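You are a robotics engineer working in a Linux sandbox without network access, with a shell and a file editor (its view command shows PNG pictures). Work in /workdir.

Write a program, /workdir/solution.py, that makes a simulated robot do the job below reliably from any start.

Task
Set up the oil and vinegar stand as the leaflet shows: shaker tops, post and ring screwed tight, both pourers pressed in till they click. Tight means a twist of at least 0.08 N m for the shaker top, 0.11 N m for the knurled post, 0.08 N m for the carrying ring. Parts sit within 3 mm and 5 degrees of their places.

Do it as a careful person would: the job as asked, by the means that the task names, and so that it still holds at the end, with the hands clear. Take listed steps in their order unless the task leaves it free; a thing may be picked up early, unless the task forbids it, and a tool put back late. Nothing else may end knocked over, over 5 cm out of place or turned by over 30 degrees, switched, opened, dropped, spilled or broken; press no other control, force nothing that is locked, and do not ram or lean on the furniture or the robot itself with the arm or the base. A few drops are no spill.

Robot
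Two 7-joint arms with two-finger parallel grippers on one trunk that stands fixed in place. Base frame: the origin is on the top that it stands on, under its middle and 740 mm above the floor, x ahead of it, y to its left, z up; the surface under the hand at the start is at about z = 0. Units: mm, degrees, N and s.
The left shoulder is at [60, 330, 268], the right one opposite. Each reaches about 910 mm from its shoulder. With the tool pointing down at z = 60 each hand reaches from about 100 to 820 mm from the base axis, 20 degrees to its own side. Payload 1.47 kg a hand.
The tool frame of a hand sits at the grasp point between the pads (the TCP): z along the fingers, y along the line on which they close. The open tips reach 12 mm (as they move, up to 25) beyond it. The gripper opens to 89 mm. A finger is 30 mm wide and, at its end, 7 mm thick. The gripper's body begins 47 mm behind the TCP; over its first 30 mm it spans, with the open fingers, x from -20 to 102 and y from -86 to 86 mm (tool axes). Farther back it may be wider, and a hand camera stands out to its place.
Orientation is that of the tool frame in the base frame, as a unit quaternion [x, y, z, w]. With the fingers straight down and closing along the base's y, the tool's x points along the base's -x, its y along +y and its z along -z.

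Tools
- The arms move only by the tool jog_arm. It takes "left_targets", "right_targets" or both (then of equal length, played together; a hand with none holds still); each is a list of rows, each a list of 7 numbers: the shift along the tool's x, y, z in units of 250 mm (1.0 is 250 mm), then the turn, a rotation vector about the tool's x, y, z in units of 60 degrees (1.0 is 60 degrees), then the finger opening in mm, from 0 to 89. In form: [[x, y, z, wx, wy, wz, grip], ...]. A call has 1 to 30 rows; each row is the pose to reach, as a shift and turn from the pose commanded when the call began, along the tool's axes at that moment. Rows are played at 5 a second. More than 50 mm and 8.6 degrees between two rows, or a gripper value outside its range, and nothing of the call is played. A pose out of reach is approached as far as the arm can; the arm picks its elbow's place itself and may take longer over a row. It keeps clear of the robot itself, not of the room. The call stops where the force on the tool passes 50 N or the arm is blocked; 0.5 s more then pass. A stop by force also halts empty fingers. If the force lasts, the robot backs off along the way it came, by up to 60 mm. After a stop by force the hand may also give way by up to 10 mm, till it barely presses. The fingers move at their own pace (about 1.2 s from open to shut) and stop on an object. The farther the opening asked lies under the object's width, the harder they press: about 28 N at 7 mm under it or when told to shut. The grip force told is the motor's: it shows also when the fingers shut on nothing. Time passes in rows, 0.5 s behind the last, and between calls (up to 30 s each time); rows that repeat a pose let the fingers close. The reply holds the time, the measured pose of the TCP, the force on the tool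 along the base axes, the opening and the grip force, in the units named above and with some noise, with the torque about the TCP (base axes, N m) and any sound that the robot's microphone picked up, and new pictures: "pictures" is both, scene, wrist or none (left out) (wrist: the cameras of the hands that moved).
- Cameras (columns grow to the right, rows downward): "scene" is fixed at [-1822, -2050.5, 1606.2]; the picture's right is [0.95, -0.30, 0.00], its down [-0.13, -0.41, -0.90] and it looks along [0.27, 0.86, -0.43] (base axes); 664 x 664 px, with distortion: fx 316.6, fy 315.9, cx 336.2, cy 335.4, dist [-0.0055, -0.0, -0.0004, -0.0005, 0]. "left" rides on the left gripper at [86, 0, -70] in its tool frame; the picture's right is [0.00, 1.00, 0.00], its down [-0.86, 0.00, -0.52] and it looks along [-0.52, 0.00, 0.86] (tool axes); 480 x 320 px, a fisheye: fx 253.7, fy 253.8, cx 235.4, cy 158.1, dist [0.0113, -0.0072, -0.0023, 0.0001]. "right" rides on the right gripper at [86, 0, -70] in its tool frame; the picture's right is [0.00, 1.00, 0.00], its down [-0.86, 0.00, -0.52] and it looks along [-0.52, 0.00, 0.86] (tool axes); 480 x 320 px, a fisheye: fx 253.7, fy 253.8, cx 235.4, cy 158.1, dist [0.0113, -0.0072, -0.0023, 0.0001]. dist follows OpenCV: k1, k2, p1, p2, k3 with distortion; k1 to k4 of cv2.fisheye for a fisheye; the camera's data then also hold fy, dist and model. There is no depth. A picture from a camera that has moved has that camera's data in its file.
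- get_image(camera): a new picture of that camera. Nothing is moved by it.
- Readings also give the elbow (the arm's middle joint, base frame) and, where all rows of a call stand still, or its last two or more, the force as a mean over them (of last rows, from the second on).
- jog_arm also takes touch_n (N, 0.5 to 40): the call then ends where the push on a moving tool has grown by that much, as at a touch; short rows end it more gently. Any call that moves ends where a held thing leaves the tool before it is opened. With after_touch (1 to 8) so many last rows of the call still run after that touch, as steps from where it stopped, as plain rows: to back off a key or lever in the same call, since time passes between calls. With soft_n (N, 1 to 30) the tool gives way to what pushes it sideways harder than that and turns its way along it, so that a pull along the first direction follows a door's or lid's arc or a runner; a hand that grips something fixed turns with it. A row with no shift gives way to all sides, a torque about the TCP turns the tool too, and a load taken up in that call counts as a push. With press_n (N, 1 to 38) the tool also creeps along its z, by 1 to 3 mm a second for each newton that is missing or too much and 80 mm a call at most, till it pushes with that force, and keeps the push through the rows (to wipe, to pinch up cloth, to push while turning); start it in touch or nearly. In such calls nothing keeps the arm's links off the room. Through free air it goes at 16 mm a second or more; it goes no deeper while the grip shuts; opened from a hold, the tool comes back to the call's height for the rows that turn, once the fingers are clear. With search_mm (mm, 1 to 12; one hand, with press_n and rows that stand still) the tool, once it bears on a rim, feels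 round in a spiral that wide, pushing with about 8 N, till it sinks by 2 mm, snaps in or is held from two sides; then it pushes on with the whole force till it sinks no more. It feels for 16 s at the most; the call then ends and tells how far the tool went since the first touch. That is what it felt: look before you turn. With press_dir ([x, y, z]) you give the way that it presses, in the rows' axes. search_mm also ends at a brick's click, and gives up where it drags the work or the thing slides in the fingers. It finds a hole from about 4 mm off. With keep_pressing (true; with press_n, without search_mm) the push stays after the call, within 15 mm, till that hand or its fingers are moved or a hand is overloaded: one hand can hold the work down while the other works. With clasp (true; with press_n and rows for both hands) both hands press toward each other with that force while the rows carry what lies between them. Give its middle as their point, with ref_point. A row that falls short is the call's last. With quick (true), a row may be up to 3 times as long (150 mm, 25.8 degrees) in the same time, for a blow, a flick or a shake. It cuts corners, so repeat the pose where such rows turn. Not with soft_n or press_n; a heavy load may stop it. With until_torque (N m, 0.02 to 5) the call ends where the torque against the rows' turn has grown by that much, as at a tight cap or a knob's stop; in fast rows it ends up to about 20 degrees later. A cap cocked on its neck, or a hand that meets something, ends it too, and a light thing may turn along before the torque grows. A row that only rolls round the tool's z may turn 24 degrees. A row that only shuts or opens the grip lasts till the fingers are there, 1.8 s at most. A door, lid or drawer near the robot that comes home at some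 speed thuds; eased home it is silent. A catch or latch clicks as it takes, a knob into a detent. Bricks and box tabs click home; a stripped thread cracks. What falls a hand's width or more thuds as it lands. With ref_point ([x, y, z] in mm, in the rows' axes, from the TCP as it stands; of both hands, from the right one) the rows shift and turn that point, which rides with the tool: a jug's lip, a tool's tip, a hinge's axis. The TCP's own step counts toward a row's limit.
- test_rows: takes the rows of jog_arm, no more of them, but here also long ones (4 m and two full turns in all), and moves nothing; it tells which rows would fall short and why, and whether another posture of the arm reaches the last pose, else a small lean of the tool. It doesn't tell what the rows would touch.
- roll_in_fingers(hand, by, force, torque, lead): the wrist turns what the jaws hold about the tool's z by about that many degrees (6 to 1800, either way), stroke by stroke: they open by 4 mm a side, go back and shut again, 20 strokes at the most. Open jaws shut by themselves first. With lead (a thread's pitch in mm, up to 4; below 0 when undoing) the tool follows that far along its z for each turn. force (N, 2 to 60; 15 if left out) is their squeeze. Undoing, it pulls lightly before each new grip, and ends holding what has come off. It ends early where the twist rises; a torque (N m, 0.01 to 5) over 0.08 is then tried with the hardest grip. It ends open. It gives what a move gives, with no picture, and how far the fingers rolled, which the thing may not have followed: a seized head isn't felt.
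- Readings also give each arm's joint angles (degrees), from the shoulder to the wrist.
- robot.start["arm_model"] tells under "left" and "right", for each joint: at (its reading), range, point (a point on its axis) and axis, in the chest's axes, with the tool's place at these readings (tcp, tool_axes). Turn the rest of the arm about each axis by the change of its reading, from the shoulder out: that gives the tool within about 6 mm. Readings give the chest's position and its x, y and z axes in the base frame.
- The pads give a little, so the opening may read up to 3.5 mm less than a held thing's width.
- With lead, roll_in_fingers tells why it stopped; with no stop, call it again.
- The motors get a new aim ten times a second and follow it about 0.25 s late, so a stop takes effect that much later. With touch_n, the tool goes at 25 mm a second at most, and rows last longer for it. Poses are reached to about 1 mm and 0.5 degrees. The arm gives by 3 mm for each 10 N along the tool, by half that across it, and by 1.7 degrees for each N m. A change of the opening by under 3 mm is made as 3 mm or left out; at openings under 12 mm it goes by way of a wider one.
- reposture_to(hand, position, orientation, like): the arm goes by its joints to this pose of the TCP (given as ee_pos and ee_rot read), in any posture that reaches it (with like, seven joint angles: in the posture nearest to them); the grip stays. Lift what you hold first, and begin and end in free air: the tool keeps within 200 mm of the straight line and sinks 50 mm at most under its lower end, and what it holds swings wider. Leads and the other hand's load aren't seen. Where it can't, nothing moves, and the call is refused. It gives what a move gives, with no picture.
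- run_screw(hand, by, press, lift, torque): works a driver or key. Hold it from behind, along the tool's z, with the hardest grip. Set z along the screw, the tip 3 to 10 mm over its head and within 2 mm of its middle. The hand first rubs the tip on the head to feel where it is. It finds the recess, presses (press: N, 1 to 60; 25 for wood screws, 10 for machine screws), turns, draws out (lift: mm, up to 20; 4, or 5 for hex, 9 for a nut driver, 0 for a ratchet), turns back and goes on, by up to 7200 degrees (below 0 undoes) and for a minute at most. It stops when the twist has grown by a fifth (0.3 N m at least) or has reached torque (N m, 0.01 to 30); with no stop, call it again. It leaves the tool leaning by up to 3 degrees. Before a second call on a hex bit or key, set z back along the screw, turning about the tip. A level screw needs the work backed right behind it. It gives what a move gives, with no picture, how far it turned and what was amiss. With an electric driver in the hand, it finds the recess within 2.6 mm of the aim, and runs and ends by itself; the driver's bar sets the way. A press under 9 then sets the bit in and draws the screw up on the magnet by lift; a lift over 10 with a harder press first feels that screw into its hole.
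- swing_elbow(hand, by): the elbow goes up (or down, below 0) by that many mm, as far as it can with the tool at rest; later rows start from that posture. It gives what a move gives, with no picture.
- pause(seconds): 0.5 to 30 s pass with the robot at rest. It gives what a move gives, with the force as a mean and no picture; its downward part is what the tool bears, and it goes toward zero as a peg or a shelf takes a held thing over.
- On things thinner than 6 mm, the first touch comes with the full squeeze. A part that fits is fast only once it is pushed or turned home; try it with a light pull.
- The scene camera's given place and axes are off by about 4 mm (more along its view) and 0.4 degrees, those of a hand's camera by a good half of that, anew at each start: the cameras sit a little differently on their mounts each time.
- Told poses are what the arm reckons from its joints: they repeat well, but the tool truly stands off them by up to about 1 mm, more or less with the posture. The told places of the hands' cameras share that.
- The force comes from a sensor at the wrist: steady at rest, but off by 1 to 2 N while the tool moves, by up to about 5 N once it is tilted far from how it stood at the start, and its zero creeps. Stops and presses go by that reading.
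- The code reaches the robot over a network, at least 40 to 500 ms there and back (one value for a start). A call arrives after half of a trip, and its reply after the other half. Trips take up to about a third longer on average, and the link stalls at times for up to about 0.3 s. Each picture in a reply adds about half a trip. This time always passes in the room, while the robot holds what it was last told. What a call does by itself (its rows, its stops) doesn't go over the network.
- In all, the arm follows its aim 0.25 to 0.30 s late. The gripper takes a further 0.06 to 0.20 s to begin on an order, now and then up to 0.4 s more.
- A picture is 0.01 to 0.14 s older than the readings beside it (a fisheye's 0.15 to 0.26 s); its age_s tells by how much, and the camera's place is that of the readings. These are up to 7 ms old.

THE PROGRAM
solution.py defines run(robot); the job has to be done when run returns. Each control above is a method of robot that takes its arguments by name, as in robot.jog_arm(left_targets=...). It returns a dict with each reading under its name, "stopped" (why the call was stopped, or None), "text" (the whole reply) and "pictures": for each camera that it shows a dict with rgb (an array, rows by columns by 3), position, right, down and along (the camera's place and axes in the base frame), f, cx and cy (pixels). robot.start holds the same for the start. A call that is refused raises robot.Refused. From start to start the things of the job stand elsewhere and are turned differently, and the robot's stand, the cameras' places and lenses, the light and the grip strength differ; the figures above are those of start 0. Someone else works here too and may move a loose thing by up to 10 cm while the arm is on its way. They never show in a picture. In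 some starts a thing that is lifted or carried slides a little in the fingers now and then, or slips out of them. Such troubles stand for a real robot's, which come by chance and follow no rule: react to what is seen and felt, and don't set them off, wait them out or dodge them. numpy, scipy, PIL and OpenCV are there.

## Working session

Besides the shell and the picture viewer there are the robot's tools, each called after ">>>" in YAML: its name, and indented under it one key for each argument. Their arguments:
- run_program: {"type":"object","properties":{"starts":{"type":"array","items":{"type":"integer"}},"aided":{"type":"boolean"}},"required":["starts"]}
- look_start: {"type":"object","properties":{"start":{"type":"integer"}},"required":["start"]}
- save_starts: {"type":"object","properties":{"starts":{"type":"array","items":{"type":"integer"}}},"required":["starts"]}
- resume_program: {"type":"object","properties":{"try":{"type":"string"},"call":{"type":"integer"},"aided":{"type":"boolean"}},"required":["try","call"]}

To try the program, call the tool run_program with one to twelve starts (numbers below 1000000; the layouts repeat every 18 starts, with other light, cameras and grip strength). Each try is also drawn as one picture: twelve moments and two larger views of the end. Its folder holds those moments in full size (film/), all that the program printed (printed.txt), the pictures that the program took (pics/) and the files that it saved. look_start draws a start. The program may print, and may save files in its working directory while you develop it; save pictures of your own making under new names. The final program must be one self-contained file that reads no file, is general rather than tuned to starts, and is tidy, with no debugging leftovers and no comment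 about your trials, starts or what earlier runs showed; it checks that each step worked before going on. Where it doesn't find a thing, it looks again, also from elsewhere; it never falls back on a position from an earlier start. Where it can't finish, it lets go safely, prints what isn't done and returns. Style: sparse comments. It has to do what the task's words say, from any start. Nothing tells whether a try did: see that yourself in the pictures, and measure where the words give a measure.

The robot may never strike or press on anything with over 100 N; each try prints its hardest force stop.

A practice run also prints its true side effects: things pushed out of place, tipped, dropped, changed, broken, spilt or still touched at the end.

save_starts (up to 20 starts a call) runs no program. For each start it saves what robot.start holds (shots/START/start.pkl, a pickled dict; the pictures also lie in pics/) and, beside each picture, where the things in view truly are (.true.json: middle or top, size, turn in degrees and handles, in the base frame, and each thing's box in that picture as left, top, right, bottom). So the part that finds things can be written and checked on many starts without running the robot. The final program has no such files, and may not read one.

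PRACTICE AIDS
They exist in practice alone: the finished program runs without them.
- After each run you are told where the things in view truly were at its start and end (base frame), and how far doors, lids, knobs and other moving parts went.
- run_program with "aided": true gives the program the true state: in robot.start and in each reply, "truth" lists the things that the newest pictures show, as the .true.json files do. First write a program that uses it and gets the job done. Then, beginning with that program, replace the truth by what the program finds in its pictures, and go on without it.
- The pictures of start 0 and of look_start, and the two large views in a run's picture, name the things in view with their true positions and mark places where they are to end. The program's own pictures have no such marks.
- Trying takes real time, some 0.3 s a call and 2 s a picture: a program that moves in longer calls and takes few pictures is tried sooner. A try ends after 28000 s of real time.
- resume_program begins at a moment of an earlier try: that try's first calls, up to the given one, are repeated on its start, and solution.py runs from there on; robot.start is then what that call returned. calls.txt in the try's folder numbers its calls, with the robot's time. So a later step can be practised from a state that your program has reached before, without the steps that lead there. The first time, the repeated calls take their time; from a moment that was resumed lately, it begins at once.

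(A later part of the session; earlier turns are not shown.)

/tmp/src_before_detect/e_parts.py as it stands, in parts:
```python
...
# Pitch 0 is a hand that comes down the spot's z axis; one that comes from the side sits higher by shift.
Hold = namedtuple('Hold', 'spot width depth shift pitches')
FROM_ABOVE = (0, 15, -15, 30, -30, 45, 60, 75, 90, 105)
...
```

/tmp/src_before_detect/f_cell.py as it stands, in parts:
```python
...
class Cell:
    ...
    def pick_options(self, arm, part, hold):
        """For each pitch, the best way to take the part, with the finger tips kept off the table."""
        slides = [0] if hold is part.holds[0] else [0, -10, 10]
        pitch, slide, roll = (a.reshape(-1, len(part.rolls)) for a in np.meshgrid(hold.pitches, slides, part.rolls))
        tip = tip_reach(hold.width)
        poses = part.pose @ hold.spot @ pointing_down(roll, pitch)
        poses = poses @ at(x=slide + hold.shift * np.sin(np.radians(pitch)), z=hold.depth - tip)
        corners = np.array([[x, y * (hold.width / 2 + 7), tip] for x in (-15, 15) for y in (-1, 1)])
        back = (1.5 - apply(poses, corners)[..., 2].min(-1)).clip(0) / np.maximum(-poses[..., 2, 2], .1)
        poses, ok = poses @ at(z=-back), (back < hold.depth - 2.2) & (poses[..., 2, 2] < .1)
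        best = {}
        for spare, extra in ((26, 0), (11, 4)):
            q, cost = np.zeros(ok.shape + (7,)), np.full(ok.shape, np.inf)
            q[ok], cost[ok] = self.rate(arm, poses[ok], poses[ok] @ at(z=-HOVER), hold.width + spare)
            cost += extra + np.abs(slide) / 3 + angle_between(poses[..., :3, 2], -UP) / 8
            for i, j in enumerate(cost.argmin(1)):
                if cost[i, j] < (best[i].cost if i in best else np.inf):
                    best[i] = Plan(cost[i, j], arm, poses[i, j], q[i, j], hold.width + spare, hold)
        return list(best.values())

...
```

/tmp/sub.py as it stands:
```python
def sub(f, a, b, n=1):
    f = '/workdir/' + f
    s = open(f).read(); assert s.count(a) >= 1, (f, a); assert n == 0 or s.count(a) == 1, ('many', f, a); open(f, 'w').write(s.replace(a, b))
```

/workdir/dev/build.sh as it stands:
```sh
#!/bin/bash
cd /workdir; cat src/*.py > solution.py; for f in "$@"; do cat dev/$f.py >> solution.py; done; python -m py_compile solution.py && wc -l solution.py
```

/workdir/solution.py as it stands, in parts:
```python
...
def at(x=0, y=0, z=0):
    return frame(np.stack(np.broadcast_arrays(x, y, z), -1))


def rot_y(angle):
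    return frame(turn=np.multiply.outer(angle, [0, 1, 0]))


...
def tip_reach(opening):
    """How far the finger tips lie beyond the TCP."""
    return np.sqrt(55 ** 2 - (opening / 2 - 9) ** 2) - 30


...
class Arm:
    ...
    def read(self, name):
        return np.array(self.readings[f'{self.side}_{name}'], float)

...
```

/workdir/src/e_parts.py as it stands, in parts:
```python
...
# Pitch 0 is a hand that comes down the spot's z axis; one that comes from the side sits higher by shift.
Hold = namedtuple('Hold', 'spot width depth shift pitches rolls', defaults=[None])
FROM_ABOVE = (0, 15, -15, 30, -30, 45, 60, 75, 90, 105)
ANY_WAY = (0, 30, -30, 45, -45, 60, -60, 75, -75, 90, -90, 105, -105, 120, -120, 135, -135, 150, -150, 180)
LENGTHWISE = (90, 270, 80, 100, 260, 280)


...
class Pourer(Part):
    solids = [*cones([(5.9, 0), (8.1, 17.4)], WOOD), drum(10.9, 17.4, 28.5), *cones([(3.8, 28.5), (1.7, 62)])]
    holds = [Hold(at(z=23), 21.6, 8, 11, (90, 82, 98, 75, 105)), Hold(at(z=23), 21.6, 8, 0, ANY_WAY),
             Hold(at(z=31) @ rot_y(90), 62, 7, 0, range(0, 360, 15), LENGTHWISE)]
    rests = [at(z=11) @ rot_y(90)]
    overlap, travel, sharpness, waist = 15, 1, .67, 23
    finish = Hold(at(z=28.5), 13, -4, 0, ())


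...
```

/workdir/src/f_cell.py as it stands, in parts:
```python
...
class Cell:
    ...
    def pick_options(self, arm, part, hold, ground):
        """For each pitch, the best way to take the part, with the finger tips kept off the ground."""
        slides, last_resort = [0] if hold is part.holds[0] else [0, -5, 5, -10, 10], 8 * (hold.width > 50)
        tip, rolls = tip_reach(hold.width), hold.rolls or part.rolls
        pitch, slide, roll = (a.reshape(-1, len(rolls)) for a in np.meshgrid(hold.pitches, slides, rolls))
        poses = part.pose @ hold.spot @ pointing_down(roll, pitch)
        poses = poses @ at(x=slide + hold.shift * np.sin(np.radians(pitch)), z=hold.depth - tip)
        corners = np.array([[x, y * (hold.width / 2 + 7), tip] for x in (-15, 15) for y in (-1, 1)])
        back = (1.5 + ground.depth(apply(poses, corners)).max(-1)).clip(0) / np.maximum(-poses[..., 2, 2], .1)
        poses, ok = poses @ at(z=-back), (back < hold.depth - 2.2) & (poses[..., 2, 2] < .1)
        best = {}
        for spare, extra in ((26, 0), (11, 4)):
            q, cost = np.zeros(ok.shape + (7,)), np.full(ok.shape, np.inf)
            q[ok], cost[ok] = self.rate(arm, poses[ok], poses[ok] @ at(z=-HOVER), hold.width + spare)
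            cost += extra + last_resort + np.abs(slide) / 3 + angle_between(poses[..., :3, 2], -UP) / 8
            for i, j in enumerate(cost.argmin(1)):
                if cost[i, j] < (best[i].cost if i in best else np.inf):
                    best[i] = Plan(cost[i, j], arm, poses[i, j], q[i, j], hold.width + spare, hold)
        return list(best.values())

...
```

```bash
cd /workdir && cat src/j_job.py
```

```text
# ---------------------------------------------------------------- the job

TIGHT, PUTS = .2, 3
# Places to try round a seat: along the camera's line of sight, where the picture tells least, and across it.
DABS = sorted(((u, v, 0) for u in np.arange(-4.5, 5, 1.5) for v in np.arange(-3, 4, 1.5) if u * u + 2 * v * v < 21),
              key=lambda dab: dab[0] ** 2 + 2 * dab[1] ** 2)


class Job:
    def __init__(self, robot):
        self.cell = Cell(robot)
        self.sight = Sight(self.cell)
        plinth = self.plinth = Thing('plinth', PLINTH)
        shakers = [Shaker('salt shaker', plinth, at(*SQUARE_SEATS[0], 20)),
                   Shaker('pepper shaker', plinth, at(*SQUARE_SEATS[1], 20), BLACK)]
        bottles = [Bottle('oil bottle', plinth, at(*ROUND_SEATS[0], 20), GREEN),
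                   Bottle('vinegar bottle', plinth, at(*ROUND_SEATS[1], 20), RED)]
        post = Post('knurled post', plinth, at(*STUD, 20))
        self.parts = [*shakers, *(Top('shaker top', shaker, at(z=48)) for shaker in shakers),
                      post, Ring('carrying ring', post, at(z=130)),
                      *bottles, *(Pourer('pourer', bottle, at(z=100)) for bottle in bottles)]
        self.cell.things = [plinth, Leaflet('leaflet', Leaflet.solids), Block('block', Block.solids),
                            *sorted(self.parts, key=lambda part: -np.prod(part.high - part.low))]
        self.stops, self.puts = None, 0

    def seats(self, part):
        pose = part.base.pose @ part.seat @ at(z=part.travel)
        pose[:3, :3] = self.plinth.pose[:3, :3]
        return pose @ rot_z(part.spins)

    def is_seated(self, part):
        off, slack = inv(self.seats(part)[0]) @ part.pose, 2 if part.home or part.turned > 200 else 1
        return (length(off[:2, 3]) < 2.8 * slack and -part.travel - 6 < off[2, 3] < 2.8 * slack
                and angle_between(off[:3, 2], UP) < 4 * slack)

    def check_stand(self, view):
        plinth = self.plinth
        if plinth.pose is None:
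            raise Trouble('the stand was moved')
        plinth.pose = at(z=-plinth.pose[2, 3]) @ plinth.pose
        if self.sight.refit(plinth, view, [3, 3, .3, 0, 0, 2]) < SEEN:
            raise self.sight.lose(plinth)

    def plan_grasp(self, part):
        """A grasp on the part or its loose twin, and the places to set it down at if that grasp cannot fit it."""
        cell, seats = self.cell, self.seats(part)
        for detour in False, True:
            for twin in (each for each in self.parts if each.name == part.name and each.host is None):
                part.trade_places(twin)
                plan, stops = cell.plan_detour(part, seats) if detour else (cell.plan_pick(part, seats, part.holds[:1]), None)
                if plan:
                    return plan, stops
                part.trade_places(twin)
        self.drag_out(part)
        self.sight.lose(part)
        raise Trouble(f'no way to take hold of the {part.name} where it lay')

    def drag_out(self, part):
        (cost, arm, pose, joints, *_), shift = self.cell.plan_drag(part)
        if np.isinf(cost):
            return
        part.handled = True
        arm.set_grip(0)
        self.cell.take_turn(arm, joints)
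        if any(arm.straight(each, step=4, touch_n=4)['stopped'] for each in (pose, at(z=-15) @ pose)):
            arm.straight(shift @ arm.aim, step=2, press_n=4, press_dir=(-arm.aim[2, :3]).tolist())
        arm.straight(arm.aim @ at(z=-HOVER), step=10)

    def pick(self, part, plan):
        cell, sight, arm, hold = self.cell, self.sight, plan.arm, plan.hold
        held, before = inv(part.pose) @ plan.pose, part.middle
        arm.set_grip(plan.opening)
        cell.take_turn(arm, plan.joints)
        view = sight.look(arm)
        if len(cell.found()) < len(cell.things):
            return
        for thing in cell.things:
            if thing is not part and thing.host is None and thing.distance(before) < 80:
                sight.refit(thing, view, [2, 2, 0, 0, 0, 2])
        if isinstance(part, Top) and (part.handled or part.pose[2, 2] < .9) and sight.turn_over(part, view):
            return
        upright, cornered = abs(part.pose[2, 2]) > .9, isinstance(part, Shaker)
        restarts = frame(before) @ rot_z([0, 30, -30] if upright and cornered else [0]) @ frame(-before)
        if not sight.refit(part, view, [4, 4, 0, 0, 0, 6 * (cornered or not upright)], restarts=restarts) > SEEN:
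            raise sight.lose(part)
        pose = part.pose @ held
        if length(part.middle - before) > 12 or length(turn_of(inv(plan.pose) @ pose)) > 15:
            return
        if np.isinf(cell.rate(arm, pose[None], pose[None] @ at(z=-HOVER), plan.opening)[1][0]):
            return
        part.handled = True
        arm.straight(pose @ at(z=-HOVER + 15))
        if arm.straight(pose, step=5, touch_n=7)['stopped']:
            raise sight.lose(part)
        arm.set_grip(0)
        if abs(arm.width - hold.width) > 3.5:
            raise sight.lose(part)
        arm.load, arm.hold, arm.held_width, arm.grasp = part, hold, arm.width, inv(held)
        part.taken, part.host, part.local, part.turned, part.home = part.pose, arm, inv(held), 0, False
        arm.follow(at(z=np.array([.5, 1, 2, 3, 5, 10, RISE])) @ arm.aim)

    def bring_over(self, arm, seats):
        """Brings the part in the hand over one of the seats. Returns that seat's number and a picture from there."""
        part = arm.load
        part.local = arm.grasp
        plan = self.cell.plan_place(arm, part, seats, inv(part.local), arm.hold)
        if np.isinf(plan.cost):
            self.puts = PUTS
            raise Trouble(f'the {part.name} cannot be put down with this grasp')
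        chosen = length((seats - plan.pose @ part.local).reshape(-1, 16)).argmin()
        self.cell.take_turn(arm, plan.joints)
        view = self.sight.look(arm)
        pads, sideways = arm.pose @ at(z=tip_reach(arm.width) - arm.hold.depth), np.cross(arm.pose[:3, 1], UP)
        slides = [frame(aside * sideways - down * UP) for aside in (-8, 0, 8) for down in (3, 11)]
        support = self.sight.refit(part, view, [1.6 - abs(arm.pose[2, 2]), .3, 2, .3, 3, .5], pads, slides, [5, .3, 5, .3, 6, .5])
        if support < SEEN - .1 and self.puts <= PUTS:
            self.puts = PUTS
            raise Trouble(f'the {part.name} does not sit in the hand as meant')
        return chosen, view

    def lower(self, arm, seat, entry, beyond=8):
        """Lowers the part till it touches, slowly from the height entry above the seat on.
        Returns how high it stands then, if it has not slid down in the fingers."""
        target = seat @ inv(arm.load.local)
        if length((arm.aim - target)[:2, 3]) > .1:
            arm.straight(at(z=entry + 12) @ target, step=10)
        if not arm.straight(at(z=entry + 5) @ target, step=4, touch_n=7)['stopped']:
            lag = (arm.aim - arm.pose)[:3, 3] * [1, 1, 0]
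            if not arm.straight(at(*lag - beyond * UP) @ target, step=1.5, touch_n=5)['stopped']:
                raise Trouble(f'the {arm.load.name} met no seat')
        return (arm.pose @ arm.grasp - seat)[2, 3]

    def dab_in(self, arm, seat, eye):
        """Dabs the part down round its seat till it sinks clearly lower than the rim."""
        overlap, heights, toward = arm.load.overlap, [], (seat[:3, 3] - eye)
        spots = at(*(rot_z(np.degrees(np.arctan2(toward[1], toward[0])))[:3, :3] @ np.transpose(DABS))) @ seat
        slid = max(0, (arm.pose @ arm.grasp - arm.load.pose)[2, 3])
        for spot in spots:
            heights.append(self.lower(arm, spot, overlap))
            entered = min(heights) < np.clip(max(heights), overlap, overlap + slid + 2) - .45 * overlap
            if entered and heights[-1] < min(heights) + 1:
                return
            arm.straight(at(z=overlap + 3) @ arm.aim, step=10)
            if entered and self.lower(arm, spots[np.argmin(heights)], overlap) < min(heights) + 1:
                return
            if entered:
                break
        raise Trouble(f'the {arm.load.name} does not go in')

    def let_go(self, arm, host, pose):
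        part, arm.load = arm.load, None
        part.host = host
        part.pose = pose
        arm.set_grip(arm.held_width + 10)
        arm.straight(arm.aim @ at(z=-HOVER))

    def put(self, arm):
        part, base = arm.load, arm.load.base
        chosen, view = self.bring_over(arm, self.seats(part))
        self.check_stand(view)
        if base is not self.plinth and not self.sight.refit(base, view, [.7, .7, 0, 0, 0, 1.5], restarts=()) > SEEN:
            raise Trouble(f'the {base.name} is not seen in its place')
        seat = self.seats(part)[chosen]
        self.dab_in(arm, seat, view.eye)
        if (part.pose - seat)[2, 3] > 2.3:
            arm.jog(arm.aim[None], hold=4, press_n=9, press_dir=(-arm.aim[2, :3]).tolist())
        self.let_go(arm, base, seat)
        self.check_seated(arm, part)

    def check_seated(self, arm, part):
        view, meant = self.sight.look(arm), part.local
        self.check_stand(view)
        if self.sight.refit(part, view, [.7, .7, 2, 1, 1, 2], part.pose, restarts=()) < SEEN or not self.is_seated(part):
            raise self.sight.lose(part)
        part.local = meant

    def reach_down(self, part, opening):
        """Brings a hand just above the seated part. Returns the arm, the grip pose, its roll and all the free rolls."""
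        hold, ring = part.finish, isinstance(part, Ring)
        from_above = hold.spot @ pointing_down(0) @ at(z=hold.depth - tip_reach(hold.width))
        arm, rolls, joints = self.cell.plan_strokes(part.pose @ from_above, opening)
        first = np.argmax(rolls % 180 == 0) if ring else 0 if part.turns else len(rolls) // 2
        arm.set_grip(opening)
        self.cell.take_turn(arm, joints[first])
        view, place = self.sight.look(arm), part.local[:3, 3]
        self.check_stand(view)
        if self.sight.refit(part, view, [1.2, 1.2, 0, 0, 0, 3 * ring], restarts=()) < SEEN:
            raise self.sight.lose(part)
        grip = part.pose @ from_above
        part.local[:3, 3] = place
        arm.straight(grip @ rot_z(rolls[first]) @ at(z=-45))
        if arm.straight(grip @ rot_z(rolls[first]), step=5, touch_n=7)['stopped']:
            raise Trouble(f'the hand met something at the {part.name}')
        return arm, grip, rolls[first], rolls

    def press(self, part):
        """Presses on the collar with the finger tips, astride the spout, till it clicks."""
        arm = self.reach_down(part, part.finish.width)[0]
        start, zero, arm.heard = arm.aim, arm.read('wrist_force'), ''
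        for depth in np.arange(4, 40, 1.5):
            arm.straight(start @ at(z=depth))
            force = arm.read('wrist_force') - zero
            if 'snap' in arm.heard or force[2] > 41:
                break
            start = at(*.15 * force[:2]) @ start
        if 'snap' in arm.heard:
            part.local, part.home = part.local @ at(z=-part.travel), True
        arm.straight(start @ at(z=-HOVER), step=10)
        self.check_seated(arm, part)
        if not part.home:
            raise Trouble('the pourer does not click')

    def screw(self, part):
        ring, width, total = isinstance(part, Ring), part.finish.width, 360 * part.turns
        opening, before = 56 if ring else width + 12, part.turned
        arm, grip, roll, rolls = self.reach_down(part, opening)
        if ring and not part.turned:
            roll = self.square_up(arm, part, roll, rolls)
        while True:
            zero, idle = arm.read('wrist_force'), arm.read('wrist_torque')[2]
            arm.set_grip(0)
            if abs(arm.width - width) > 3.5:
                raise self.sight.lose(part)
            grip = at(*.1 * (arm.read('wrist_force') - zero)[:2]) @ grip
            span = rolls[-1] - roll
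            fast = np.clip(total - 60 - part.turned, 0, span)
            angles = np.r_[np.linspace(0, fast, int(fast / 22) + 2), np.linspace(fast, span, int((span - fast) / 4) + 2)]
            angles = np.unique(angles)[1:]
            sunk = (np.minimum(part.turned + angles, total) - min(part.turned, total)) * part.travel / total
            reply = arm.follow(grip @ rot_z(roll + angles) @ at(z=sunk), until_torque=TIGHT)
            tight = reply['stopped'] or arm.read('wrist_torque')[2] - idle > .8 * TIGHT
            done = (turn_of(inv(grip @ rot_z(roll)) @ arm.pose)[2] + 10) % 360 - 10
            sunk = np.interp(done, angles, sunk)
            part.turned += done
            part.local = part.local @ rot_z(-done) @ at(z=-sunk)
            grip = grip @ at(z=sunk)
            arm.set_grip(opening)
            if tight or part.turned > total + 400:
                break
            end, roll = roll + done, (rolls[0] + (roll + done - rolls[0]) % 180 if ring else rolls[0])
            arm.follow(grip @ rot_z(np.linspace(end, roll, int((end - roll) / 22) + 2)[1:]))
        # A stop that comes too soon counts only if a new grip meets it again.
        part.home = bool(tight) and (part.turned > total - 100 or before > max(total / 2, part.turned - 30))
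        arm.straight(arm.aim @ at(z=-HOVER))
        if not tight:
            raise self.sight.lose(part)
        self.check_seated(arm, part)
        if not part.home:
            raise Trouble(f'the {part.name} is not yet tight')

    def square_up(self, arm, ring, roll, rolls):
        """The ring ends as it stood when the thread took it, after 15 degrees of a forward turn.
        So it is eased up and set in line with the stand."""
        skews = (turn_of(inv(self.plinth.pose) @ ring.pose)[2] + 90) % 180 + np.array([-272, -92, 88])
        turn = min((a for a in skews - 15 * (skews < 15) if rolls[0] <= roll + a < rolls[-1]), key=abs, default=0)
        arm.set_grip(0)
        arm.straight(arm.aim @ at(z=-2.5), step=.35)
        arm.straight(arm.aim @ rot_z(turn))
        arm.straight(arm.aim @ at(z=2.9), step=1)
        ring.local = ring.local @ rot_z(-turn)
        return roll + turn

    def set_down(self, arm):
        part, stop = arm.load, self.stops[self.bring_over(arm, self.stops)[0]]
        self.lower(arm, stop, 0, 25)
        self.let_go(arm, None, stop)
        if self.puts > PUTS:
            self.sight.lose(part)

    def advance(self, part):
        """Does the next thing that the part needs."""
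        cell = self.cell
        self.sight.search()
        if isinstance(part.host, Arm):
            self.puts += 1
            if self.puts > PUTS:
                self.stops = cell.resting_places(part)
            self.put(part.host) if self.stops is None else self.set_down(part.host)
        elif part.host is None and self.is_seated(part):
            part.ride_on(part.base)
            part.local[:3] = (part.seat @ at(z=part.travel * (not part.turned)) @ rot_z(turn_of(part.local)[2]))[:3]
        elif part.host is None:
            (plan, self.stops), self.puts = self.plan_grasp(part), 0
            self.pick(part, plan)
        elif not part.done:
            self.screw(part) if part.turns else self.press(part)

    def inspect(self):
        """Looks over the finished stand; a part that two pictures miss is given up. Tells whether all is there."""
        sight, misses = self.sight, dict.fromkeys(self.parts, 0)
        sight.prior, sight.seen = around(self.plinth.middle, 90), 0 * sight.seen
        for _ in range(4):
            view = sight.look_round()
            self.check_stand(view)
            for part in list(misses):
                support = sight.refit(part, view, [.3, .3, .3, 0, 0, 0], restarts=())
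                misses[part] += support < SEEN - .1
                if support >= SEEN - .1:
                    del misses[part]
            if not misses:
                return True
        if max(misses.values()) > 1:
            raise sight.lose(max(misses, key=misses.get))
        return False

    def back_off(self, arm):
        arm.call('pause', seconds=1)
        if arm.lost_load():
            self.sight.lose(arm.load)
            arm.load = None
        if arm.load is None and arm.read('finger_force') > 5:
            arm.set_grip(arm.width + 12)
        if self.cell.gaps(arm, arm.joints[None], arm.width, arm.load_balls())[0] < 15 or arm.pose[2, 3] < 150:
            arm.straight(at(z=RISE) @ arm.aim if arm.load else arm.aim @ at(z=-40))

    def fold_arms(self):
        for arm in self.cell.arms:
            arm.straight(at(z=max(0, 340 - arm.aim[2, 3])) @ arm.aim, step=40)
        self.cell.floor = 265
        for arm in self.cell.arms:
            self.cell.travel(arm, FOLDED)
            self.sight.study(self.sight.look(arm))

    def attempt(self, action, *arguments):
        try:
            return action(*arguments)
        except Trouble as trouble:
            print(trouble)
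            self.cell.doubt += 2
            for arm in self.cell.arms if action != self.back_off else ():
                self.attempt(self.back_off, arm)

    def run(self):
        cell, tries = self.cell, Counter()
        self.attempt(self.fold_arms)
        while True:
            part = next((part for part in [arm.load for arm in cell.arms] + self.parts if part and not part.done), None)
            cell.doubt *= part in tries
            tries[part] += 1
            if tries[part] > (24 if part else 3) or not part and self.attempt(self.inspect):
                break
            if part:
                self.attempt(self.advance, part)
        for arm in cell.arms:
            if arm.load:
                self.stops, self.puts = cell.resting_places(arm.load), PUTS + 1
                any(self.attempt(self.set_down, arm) for _ in range(4) if arm.load)
            self.attempt(cell.travel, arm, arm.parked)
        undone = [part.name for part in self.parts if not part.done]
        print('Not done: ' + ', '.join(undone) if undone else 'The stand is set up.')


def run(robot):
    Job(robot).run()
```

```bash
cd /workdir && cat dev/aid.py | head -120; ls runs | tail -8; grep -h -i "pick\|PLAN" runs/044_start44/log.txt | head -20
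```

```text
# ======== dev aid
import pickle, time, traceback
np.set_printoptions(precision=1, suppress=True, linewidth=250)
import builtins
LOG = open('log.txt', 'w')
def print(*a, **k):
    builtins.print(*a, file=LOG, flush=True)
    if not str(a[0]).startswith((' ', 'VIEW', 'screwed')): builtins.print(NV[0], *[str(x)[-700:] for x in a])
FITS = []; TRUTH = []; NV = [0]; T0 = time.process_time()
_call = Arm.call
def call(self, tool, **o):
    try: r = _call(self, tool, **o)
    except Trouble: print('  REFUSED', tool, np.round(self.joints), np.round(o.get('like', [])), np.round(o.get('position', []))); raise
    extra = {k: v for k, v in r.items() if not k.startswith(('left_', 'right_', 'chest', 'stopped', 'left joints', 'right joints')) and k not in ('text', 'pictures', 'truth', 'clock')}
    if tool != 'pause':
        rows = o.get(self.side + '_targets', [])
        print(f"  {r['clock']:.0f} {self.side[0]} {tool[:3]}{len(rows) or ''}", {k: v for k, v in o.items() if k in ('touch_n', 'until_torque', 'search_mm')} or '', self.pose[:3, 3], 'q', np.round(self.joints).astype(int), 'w', self.width, 'F', self.read('wrist_force'), 'Tz %.2f' % self.read('wrist_torque')[2], (r['stopped'] or '').replace('stopped in ', '')[:75], extra or '')
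    return r
Arm.call = call
_take = Sight.take_in
def take_in(self, arm, p):
    v = _take(self, arm, p); v.truth = list(TRUTH); v.n = NV[0]
    import sys
    if sys._getframe(1).f_code.co_name != 'look': return v
    NV[0] += 1; v.n = NV[0]; why = sys._getframe(2).f_code.co_name; why = sys._getframe(3).f_code.co_name if why == 'look_round' else why
    print('VIEW', v.n, why, arm.side, 'cpu %.0f' % (time.process_time() - T0))
    pickle.dump(dict(picture={**p, 'rgb': cv2.imencode('.png', p['rgb'])[1]}, pose=v.pose, tcp=arm.pose, side=arm.side, why=why, truth=v.truth, width=arm.width,
                     blockers=[(b.name, b.solids, b.pose) for b in v.blockers], things=[(t.name, t.pose, getattr(t.host, 'name', getattr(t.host, 'side', None))) for t in self.cell.things]), open(f'v{v.n:03d}.pkl', 'wb'))
    return v
Sight.take_in = take_in
def vs_truth(thing, truth):
    ts = [t for t in truth if thing.name in t['name']]
    if not ts: return ''
    t = min(ts, key=lambda t: length(t['centre'] - thing.middle)); return f"truth {t['centre']} {t['yaw']} {t['tilt']} err {thing.middle - t['centre'] if thing.name != 'leaflet' else (thing.pose - true_pose(t))[:3, 3]}"
_verify = Sight.verify
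def verify(self, *a):
    QUIET[0] = True; r = _verify(self, *a); QUIET[0] = False; return r
Sight.verify = verify
_adopt = Sight.adopt
def adopt(self, thing, support, pose):
    r = _adopt(self, thing, support, pose)
    if r:
        msg = vs_truth(thing, [t for e in self.evidence[::-1] for t in e.view.truth]); u = round(support, 2)
        print('refound' if thing.handled else '  found', thing.name, len(self.evidence), u, thing.middle, np.round(angle_between(thing.pose[:3, 2], UP)), msg)
        ts = [length(t['centre'] - thing.middle) for e in self.evidence for t in e.view.truth if thing.name in t['name']]
        if ts and min(ts) > (40 if thing.name == 'leaflet' else 8) and thing.name != 'plinth': print('BAD FIND', thing.name, u, thing.middle, msg)
    return r
Sight.adopt = adopt
_lower = Job.lower
def lower(self, arm, seat, *a):
    h = _lower(self, arm, seat, *a); print('  dab', arm.load.name, 'h %.1f' % h, 'fit %.1f' % (arm.load.pose - seat)[2, 3]); DAB[0] += 1; return h
Job.lower = lower
DAB = [0]
_dab = Job.dab_in
def dab_in(self, arm, *a):
    DAB[0] = 0
    try: _dab(self, arm, *a)
    finally:
        if DAB[0] > 1: print('dabs', arm.load.name, DAB[0])
Job.dab_in = dab_in
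_lose = Sight.lose
def lose(self, thing):
    import sys
    print('lose', thing.name, 'in', sys._getframe(1).f_code.co_name, thing.middle, vs_truth(thing, TRUTH)); return _lose(self, thing)
Sight.lose = lose
_screw = Job.screw
def screw(self, part):
    try: _screw(self, part)
    finally: print('screwed', part.name, part.turned)
Job.screw = screw
_fit = fit
def fit(thing, views, sigma, pivot=None, others=()):
    if thing.name != 'fingers' and not QUIET[0]:
        FITS.append(dict(view=views[-1].n, name=thing.name, solids=thing.solids, before=thing.pose, sigma=sigma, pivot=pivot, others=[(o.name, o.pose) for o in others], held=isinstance(thing.host, Arm))); pickle.dump(FITS, open('fits.pkl', 'wb'))
    before = thing.pose; u = _fit(thing, views, sigma, pivot, others); d = thing.pose @ inv(before)
    if thing.name == 'fingers': print('    cal', round(u, 2), thing.pose[:3, 3]); return u
    if not QUIET[0]:
        msg = vs_truth(thing, views[-1].truth)
        print('    fit', thing.name, round(u, 2), 'moved', thing.pose[:3, 3] - before[:3, 3], turn_of(d), msg)
    return u
QUIET = [False]
_run = run
def run(robot):
    _get = robot.get_image
    def get_image(**k):
        r = _get(**k); TRUTH[:] = r.get('truth') or []; return r
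    robot.get_image = get_image
    try: _run(robot)
    except Exception: print(traceback.format_exc())
    print('cpu', time.process_time() - T0)
def true_pose(t):
    c, name = np.array(t['centre'], float), t['name']
    if 'leaflet' in name: return at(c[0], c[1], 0) @ rot_z(t['yaw']) @ Leaflet.rests[0]
    if t['tilt'] < 3 or not any(k in name for k in ('ring', 'pourer', 'bottle', 'shaker', 'post')):
        return at(c[0], c[1], t['foot_top_z'][0]) @ rot_z(t['yaw'])
    if 'ring' in name: return at(*c) @ rot_z(t['yaw'] - 90) @ rot_y(t['tilt']) @ rot_z(90) @ at(z=-28.3)
    return at(*c) @ rot_z(t['yaw'] + 180) @ rot_y(t['tilt']) @ at(z=-t['size'][2] / 2)
044_start46
044_start47
044_start48
044_start49
045_start47
046_start47
047_start50
047_start51
VIEW 10 pick right cpu 16
VIEW 13 pick left cpu 18
VIEW 16 pick right cpu 20
VIEW 21 pick right cpu 22
VIEW 26 pick right cpu 25
VIEW 31 pick left cpu 28
VIEW 36 pick left cpu 31
VIEW 39 pick left cpu 34
VIEW 42 pick left cpu 37
VIEW 47 pick right cpu 43
```

```bash
cd /workdir && for f in runs/0[34]*/log.txt; do awk -v f=$f '/ jog7 /{for(i=1;i<=NF;i++) if($i=="w" && $(i+1)>50) print f, $0}' $f; done | cut -c1-200 | head -20; du -sh runs; df -h /workdir | tail -1
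```

```text
runs/035_start14/log.txt   385 r jog7  [ 488.2 -312.7   47.7] q [  2  11   0 138   0  32 -32] w 56.2 F [ 0.4  0.2 -1. ] Tz 0.02  
runs/042_start32/log.txt   322 r jog7  [ 489.2 -313.3   48.2] q [  2  11   0 137   0  32 -32] w 56.1 F [ 0.1 -0.2  0. ] Tz -0.01  
runs/047_start50/log.txt   646 r jog7  [ 484.4 -319.8   48.1] q [  1  10   1 138   0  31 -31] w 56.5 F [ 0.8 -0.6 -1.6] Tz -0.02  
2.0G	runs
/dev/vda        252G  3.5G   78G   5% /
```

```bash
cd /workdir && ls /tmp/sub.py && python - <<'E'
exec(open('/tmp/sub.py').read())
sub('src/e_parts.py', "Hold = namedtuple('Hold', 'spot width depth shift pitches rolls', defaults=[None])", "Hold = namedtuple('Hold', 'spot width depth shift pitches')")
sub('src/e_parts.py', "LENGTHWISE = (90, 270, 80, 100, 260, 280)\n", "")
sub('src/e_parts.py', """Hold(at(z=23), 21.6, 8, 0, ANY_WAY),
             Hold(at(z=31) @ rot_y(90), 62, 7, 0, range(0, 360, 15), LENGTHWISE)]""", "Hold(at(z=23), 21.6, 8, 0, ANY_WAY)]")
sub('src/f_cell.py', """        tip, rolls = tip_reach(hold.width), hold.rolls or part.rolls
        pitch, slide, roll = (a.reshape(-1, len(rolls)) for a in np.meshgrid(hold.pitches, slides, rolls))
""", """        tip = tip_reach(hold.width)
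        pitch, slide, roll = (a.reshape(-1, len(part.rolls)) for a in np.meshgrid(hold.pitches, slides, part.rolls))
""")
E
dev/build.sh && python -m pyflakes solution.py 2>/dev/null; grep -n "open(\|pickle\|truth" solution.py
```

```text
/tmp/sub.py
1702 solution.py
```

>>> run_program:
  starts: [52,53,54,55,56,57]

```text
start 52: the program ran to its end; ended at 654 s after 420 calls; force stops 0; side effects: none; picture: runs/048_start52/film.png
truly, at the start (base frame, mm): salt shaker middle [804.0, -127.0, 29.0], turned 159.0 degrees; pepper shaker middle [750.0, -2.0, 29.0], turned -121.0 degrees; oil bottle middle [574.0, 184.0, 58.0], turned 34.0 degrees; vinegar bottle middle [631.0, -97.0, 58.0], turned -83.0 degrees; shaker top middle [506.0, 138.0, 9.0], turned 175.0 degrees; shaker top middle [285.0, -181.0, 9.0], turned -38.0 degrees; knurled post middle [269.0, -56.0, 75.0], turned -179.0 degrees; carrying ring middle [529.0, -140.0, 7.0], turned 77.0 degrees; pourer middle [252.0, 78.0, 11.0], turned -40.0 degrees; pourer middle [443.0, -174.0, 11.0], turned -1.0 degrees; leaflet middle [559.0, -318.0, 133.0], turned 179.0 degrees; marble plinth middle [450.0, -5.0, 20.0], turned -180.0 degrees; fittings block middle [209.0, -57.0, 10.0], turned -179.0 degrees
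truly, at the end (base frame, mm): salt shaker middle [495.0, 31.0, 49.0], turned 90.0 degrees; pepper shaker middle [405.0, 31.0, 49.0], turned -2.0 degrees; oil bottle middle [508.0, -35.0, 78.0], turned -151.0 degrees; vinegar bottle middle [393.0, -36.0, 78.0], turned -22.0 degrees; shaker top middle [495.0, 31.0, 77.0], turned -9.0 degrees; shaker top middle [405.0, 31.0, 77.0], turned 158.0 degrees; knurled post middle [450.0, -17.0, 90.0], turned -158.0 degrees; carrying ring middle [450.0, -17.0, 179.0], turned 2.0 degrees; pourer middle [508.0, -35.0, 151.0], turned -44.0 degrees; pourer middle [393.0, -36.0, 151.0], turned -165.0 degrees; leaflet middle [560.0, -322.0, 133.0], turned 178.0 degrees
The stand is set up.

start 53: the program ran to its end; ended at 711 s after 422 calls; force stops 0; side effects: none; picture: runs/048_start53/film.png
truly, at the start (base frame, mm): salt shaker middle [143.0, -167.0, 29.0], turned -116.0 degrees; pepper shaker middle [358.0, 21.0, 29.0], turned -27.0 degrees; oil bottle middle [387.0, -48.0, 58.0], turned -53.0 degrees; vinegar bottle middle [126.0, 42.0, 58.0], turned 34.0 degrees; shaker top middle [544.0, -220.0, 9.0], turned -61.0 degrees; shaker top middle [451.0, -133.0, 9.0], turned 172.0 degrees; knurled post middle [438.0, -219.0, 75.0], turned -45.0 degrees; carrying ring middle [569.0, -425.0, 7.0], turned -87.0 degrees; pourer middle [314.0, -351.0, 11.0], turned -97.0 degrees; pourer middle [425.0, -392.0, 11.0], turned 118.0 degrees; fittings block middle [481.0, -262.0, 10.0], turned -45.0 degrees; leaflet middle [468.0, 128.0, 133.0], turned -48.0 degrees; marble plinth middle [286.0, -138.0, 20.0], turned -45.0 degrees; water glass middle [930.0, -230.0, 45.0], turned -20.0 degrees
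truly, at the end (base frame, mm): salt shaker middle [229.0, -132.0, 49.0], turned -134.0 degrees; pepper shaker middle [293.0, -195.0, 49.0], turned -44.0 degrees; oil bottle middle [266.0, -76.0, 78.0], turned -54.0 degrees; vinegar bottle middle [348.0, -158.0, 78.0], turned 99.0 degrees; shaker top middle [229.0, -132.0, 77.0], turned 49.0 degrees; shaker top middle [293.0, -195.0, 77.0], turned -10.0 degrees; knurled post middle [295.0, -129.0, 90.0], turned -72.0 degrees; carrying ring middle [295.0, -129.0, 179.0], turned -44.0 degrees; pourer middle [266.0, -76.0, 151.0], turned 137.0 degrees; leaflet middle [468.0, 128.0, 133.0], turned -48.0 degrees
stopped in row 7 (left hand): the held thing left the tool; the commanded pose is now the measured one
The stand is set up.

start 54: the program ran to its end; ended at 650 s after 403 calls; force stops 0; side effects: none; picture: runs/048_start54/film.png
truly, at the start (base frame, mm): salt shaker middle [272.0, 148.0, 29.0], turned -31.0 degrees; pepper shaker middle [229.0, -221.0, 29.0], turned 173.0 degrees; oil bottle middle [418.0, 136.0, 58.0], turned -130.0 degrees; vinegar bottle middle [149.0, 120.0, 58.0], turned -165.0 degrees; shaker top middle [257.0, -326.0, 9.0], turned 134.0 degrees; shaker top middle [180.0, -341.0, 9.0], turned -79.0 degrees; knurled post middle [368.0, -246.0, 75.0], turned -91.0 degrees; carrying ring middle [440.0, -21.0, 7.0], turned -56.0 degrees; pourer middle [125.0, -161.0, 11.0], turned 48.0 degrees; marble plinth middle [305.0, -50.0, 20.0], turned -90.0 degrees; fittings block middle [367.0, -306.0, 10.0], turned -91.0 degrees; leaflet middle [635.0, -140.0, 133.0], turned -100.0 degrees; water glass middle [695.0, -570.0, 45.0], turned -65.0 degrees
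truly, at the end (base frame, mm): salt shaker middle [269.0, -5.0, 49.0], turned -91.0 degrees; pepper shaker middle [269.0, -95.0, 49.0], turned -180.0 degrees; oil bottle middle [335.0, 7.0, 78.0], turned 142.0 degrees; vinegar bottle middle [335.0, -108.0, 78.0], turned -130.0 degrees; shaker top middle [269.0, -5.0, 77.0], turned -98.0 degrees; shaker top middle [269.0, -95.0, 77.0], turned 77.0 degrees; knurled post middle [317.0, -50.0, 90.0], turned -61.0 degrees; carrying ring middle [317.0, -50.0, 179.0], turned -90.0 degrees; pourer middle [335.0, -108.0, 151.0], turned 35.0 degrees; pourer middle [335.0, 7.0, 151.0], turned 17.0 degrees
The stand is set up.

start 55: the program ran to its end; ended at 614 s after 375 calls; force stops 0; side effects: none; picture: runs/048_start55/film.png
truly, at the start (base frame, mm): salt shaker middle [241.0, 56.0, 29.0], turned -151.0 degrees; pepper shaker middle [199.0, 108.0, 29.0], turned -60.0 degrees; oil bottle middle [27.0, 148.0, 58.0], turned -20.0 degrees; vinegar bottle middle [143.0, 48.0, 58.0], turned -103.0 degrees; shaker top middle [366.0, -253.0, 9.0], turned -34.0 degrees; shaker top middle [669.0, -63.0, 9.0], turned 92.0 degrees; knurled post middle [495.0, -181.0, 75.0], turned -54.0 degrees; carrying ring middle [208.0, -196.0, 7.0], turned -142.0 degrees; pourer middle [430.0, -17.0, 11.0], turned -145.0 degrees; pourer middle [395.0, -336.0, 11.0], turned 12.0 degrees; leaflet middle [474.0, 191.0, 133.0], turned -51.0 degrees; fittings block middle [530.0, -229.0, 10.0], turned -54.0 degrees; marble plinth middle [322.0, -102.0, 20.0], turned -45.0 degrees
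truly, at the end (base frame, mm): salt shaker middle [265.0, -96.0, 49.0], turned -134.0 degrees; pepper shaker middle [328.0, -160.0, 49.0], turned -44.0 degrees; oil bottle middle [303.0, -40.0, 78.0], turned 113.0 degrees; vinegar bottle middle [385.0, -122.0, 78.0], turned -12.0 degrees; shaker top middle [265.0, -96.0, 77.0], turned 115.0 degrees; shaker top middle [328.0, -160.0, 77.0], turned 0.0 degrees; knurled post middle [331.0, -94.0, 90.0], turned -58.0 degrees; carrying ring middle [331.0, -94.0, 179.0], turned -43.0 degrees; pourer middle [303.0, -40.0, 151.0], turned -10.0 degrees; pourer middle [385.0, -122.0, 151.0], turned -30.0 degrees; leaflet middle [474.0, 191.0, 133.0], turned -51.0 degrees
The stand is set up.

start 56: the program ran to its end; ended at 731 s after 408 calls; force stops 0; side effects: none; picture: runs/048_start56/film.png
truly, at the start (base frame, mm): salt shaker middle [464.0, -151.0, 29.0], turned -47.0 degrees; pepper shaker middle [757.0, 67.0, 29.0], turned -20.0 degrees; oil bottle middle [603.0, 94.0, 58.0], turned 79.0 degrees; vinegar bottle middle [772.0, -163.0, 58.0], turned 92.0 degrees; shaker top middle [320.0, 112.0, 9.0], turned 26.0 degrees; shaker top middle [95.0, 143.0, 9.0], turned -91.0 degrees; knurled post middle [267.0, -93.0, 75.0], turned -172.0 degrees; carrying ring middle [488.0, 142.0, 7.0], turned 97.0 degrees; pourer middle [287.0, -6.0, 11.0], turned 161.0 degrees; pourer middle [232.0, 11.0, 11.0], turned 95.0 degrees; leaflet middle [516.0, -364.0, 133.0], turned -178.0 degrees; marble plinth middle [450.0, -5.0, 20.0], turned -180.0 degrees; fittings block middle [208.0, -101.0, 10.0], turned -172.0 degrees
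truly, at the end (base frame, mm): salt shaker middle [495.0, 31.0, 49.0], turned 1.0 degrees; pepper shaker middle [405.0, 31.0, 49.0], turned -1.0 degrees; oil bottle middle [508.0, -35.0, 78.0], turned -80.0 degrees; vinegar bottle middle [392.0, -35.0, 78.0], turned 95.0 degrees; shaker top middle [495.0, 31.0, 77.0], turned 172.0 degrees; shaker top middle [405.0, 31.0, 77.0], turned 74.0 degrees; knurled post middle [450.0, -17.0, 90.0], turned -154.0 degrees; carrying ring middle [450.0, -17.0, 179.0], turned -1.0 degrees; pourer middle [508.0, -35.0, 151.0], turned 45.0 degrees; pourer middle [392.0, -35.0, 151.0], turned -165.0 degrees; leaflet middle [516.0, -364.0, 133.0], turned -178.0 degrees
The stand is set up.

start 57: the program ran to its end; ended at 634 s after 384 calls; force stops 0; side effects: none; picture: runs/048_start57/film.png
truly, at the start (base frame, mm): salt shaker middle [440.0, -34.0, 29.0], turned 135.0 degrees; pepper shaker middle [413.0, 78.0, 29.0], turned 157.0 degrees; oil bottle middle [339.0, 270.0, 58.0], turned 158.0 degrees; vinegar bottle middle [395.0, 381.0, 58.0], turned -55.0 degrees; shaker top middle [126.0, -165.0, 9.0], turned -25.0 degrees; shaker top middle [212.0, -271.0, 9.0], turned -120.0 degrees; knurled post middle [358.0, -142.0, 75.0], turned -94.0 degrees; carrying ring middle [172.0, -12.0, 7.0], turned 73.0 degrees; pourer middle [542.0, -191.0, 11.0], turned -102.0 degrees; pourer middle [210.0, -130.0, 11.0], turned 128.0 degrees; leaflet middle [636.0, 133.0, 133.0], turned -92.0 degrees; marble plinth middle [305.0, 50.0, 20.0], turned -90.0 degrees; fittings block middle [353.0, -202.0, 10.0], turned -94.0 degrees
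truly, at the end (base frame, mm): salt shaker middle [269.0, 95.0, 49.0], turned 179.0 degrees; pepper shaker middle [269.0, 5.0, 49.0], turned 179.0 degrees; oil bottle middle [336.0, 107.0, 78.0], turned -118.0 degrees; vinegar bottle middle [335.0, -8.0, 78.0], turned -130.0 degrees; shaker top middle [269.0, 95.0, 77.0], turned 159.0 degrees; shaker top middle [269.0, 5.0, 77.0], turned 27.0 degrees; knurled post middle [317.0, 50.0, 90.0], turned -80.0 degrees; carrying ring middle [317.0, 50.0, 179.0], turned 91.0 degrees; pourer middle [335.0, -8.0, 151.0], turned -29.0 degrees; pourer middle [336.0, 107.0, 151.0], turned 59.0 degrees
The stand is set up.
```

View /workdir/runs/048_start53/film.png

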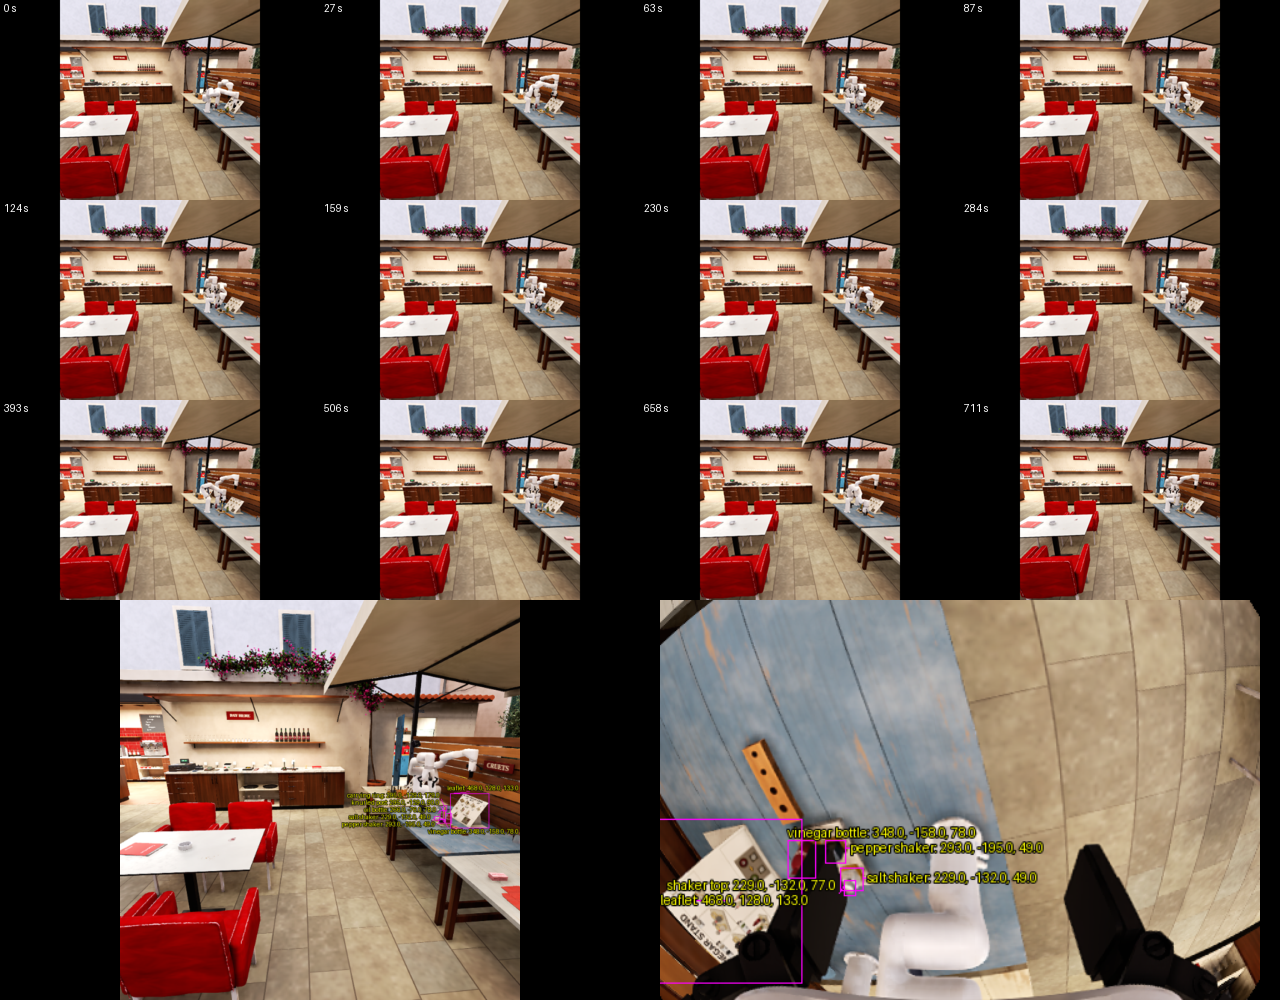

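```bash
cd /workdir && cat dev/final.py; ls runs/048_start53 runs/048_start53/film; ls runs/048_start53/pics | tail -6; grep -n -i "snap\|click" runs/048_start53/calls.txt | head; tail -5 runs/048_start53/calls.txt | cut -c1-300
```

```text
# final.py RUN : true places in the last views against the seats, and a sheet of the last pictures
exec(open('/workdir/dev/load.py').read())
ims, lab = [], []
for d in sorted(glob.glob(f'/workdir/runs/{sys.argv[1]}*')):
    fs = sorted(glob.glob(d + '/v???.pkl'))
    if fs:
        v = load_view(fs[-1]); T = v.truth; pl = [t for t in T if 'plinth' in t['name']][0]
        P = inv(at(*pl['centre'][:2]) @ rot_z(pl['yaw']))
        want = [('salt', *SQUARE_SEATS[0], 49), ('pepper', *SQUARE_SEATS[1], 49), *[('top', *s, 77) for s in SQUARE_SEATS], ('post', *STUD, 90), ('ring', *STUD, 179), ('oil', *ROUND_SEATS[0], 78), ('vinegar', *ROUND_SEATS[1], 78), *[('pourer', *s, 151) for s in ROUND_SEATS]]
        print(os.path.basename(d), *('%s %.1f/%d' % (k, *min([(length(apply(P, np.array([t['centre']]))[0] - p), t['tilt']) for t in T if k in t['name']], default=(99, 99))) for k, *p in want))
    p = sorted(f for f in glob.glob(d + '/pics/*.png') if 'scene' not in f)[-1]
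    ims.append(cv2.imread(p)); lab.append(os.path.basename(d))
sheet(ims, 3, labels=lab)
runs/048_start53:
calls.txt
film
film.png
pics
printed.txt
solution.py

runs/048_start53/film:
00_0s.png
01_27s.png
02_63s.png
03_87s.png
04_124s.png
05_159s.png
06_230s.png
07_284s.png
08_393s.png
09_506s.png
10_658s.png
11_711s.png
451_right.json
451_right.png
464_right.json
464_right.png
469_right.json
469_right.png
418 704.6 s pause
419 704.7 s get_image
420 707.3 s reposture_to
421 708.8 s reposture_to
422 711.1 s reposture_to
```

```bash
cd /workdir && python - <<'E'
import cv2,glob,numpy as np
fs=sorted(glob.glob('runs/048_start53/pics/*.png'))[-2:]
cv2.imwrite('/tmp/m.png',np.hstack([cv2.resize(cv2.imread(f),None,fx=1.5,fy=1.5,interpolation=cv2.INTER_CUBIC) for f in fs]))
E
```

```text
(no output)
```

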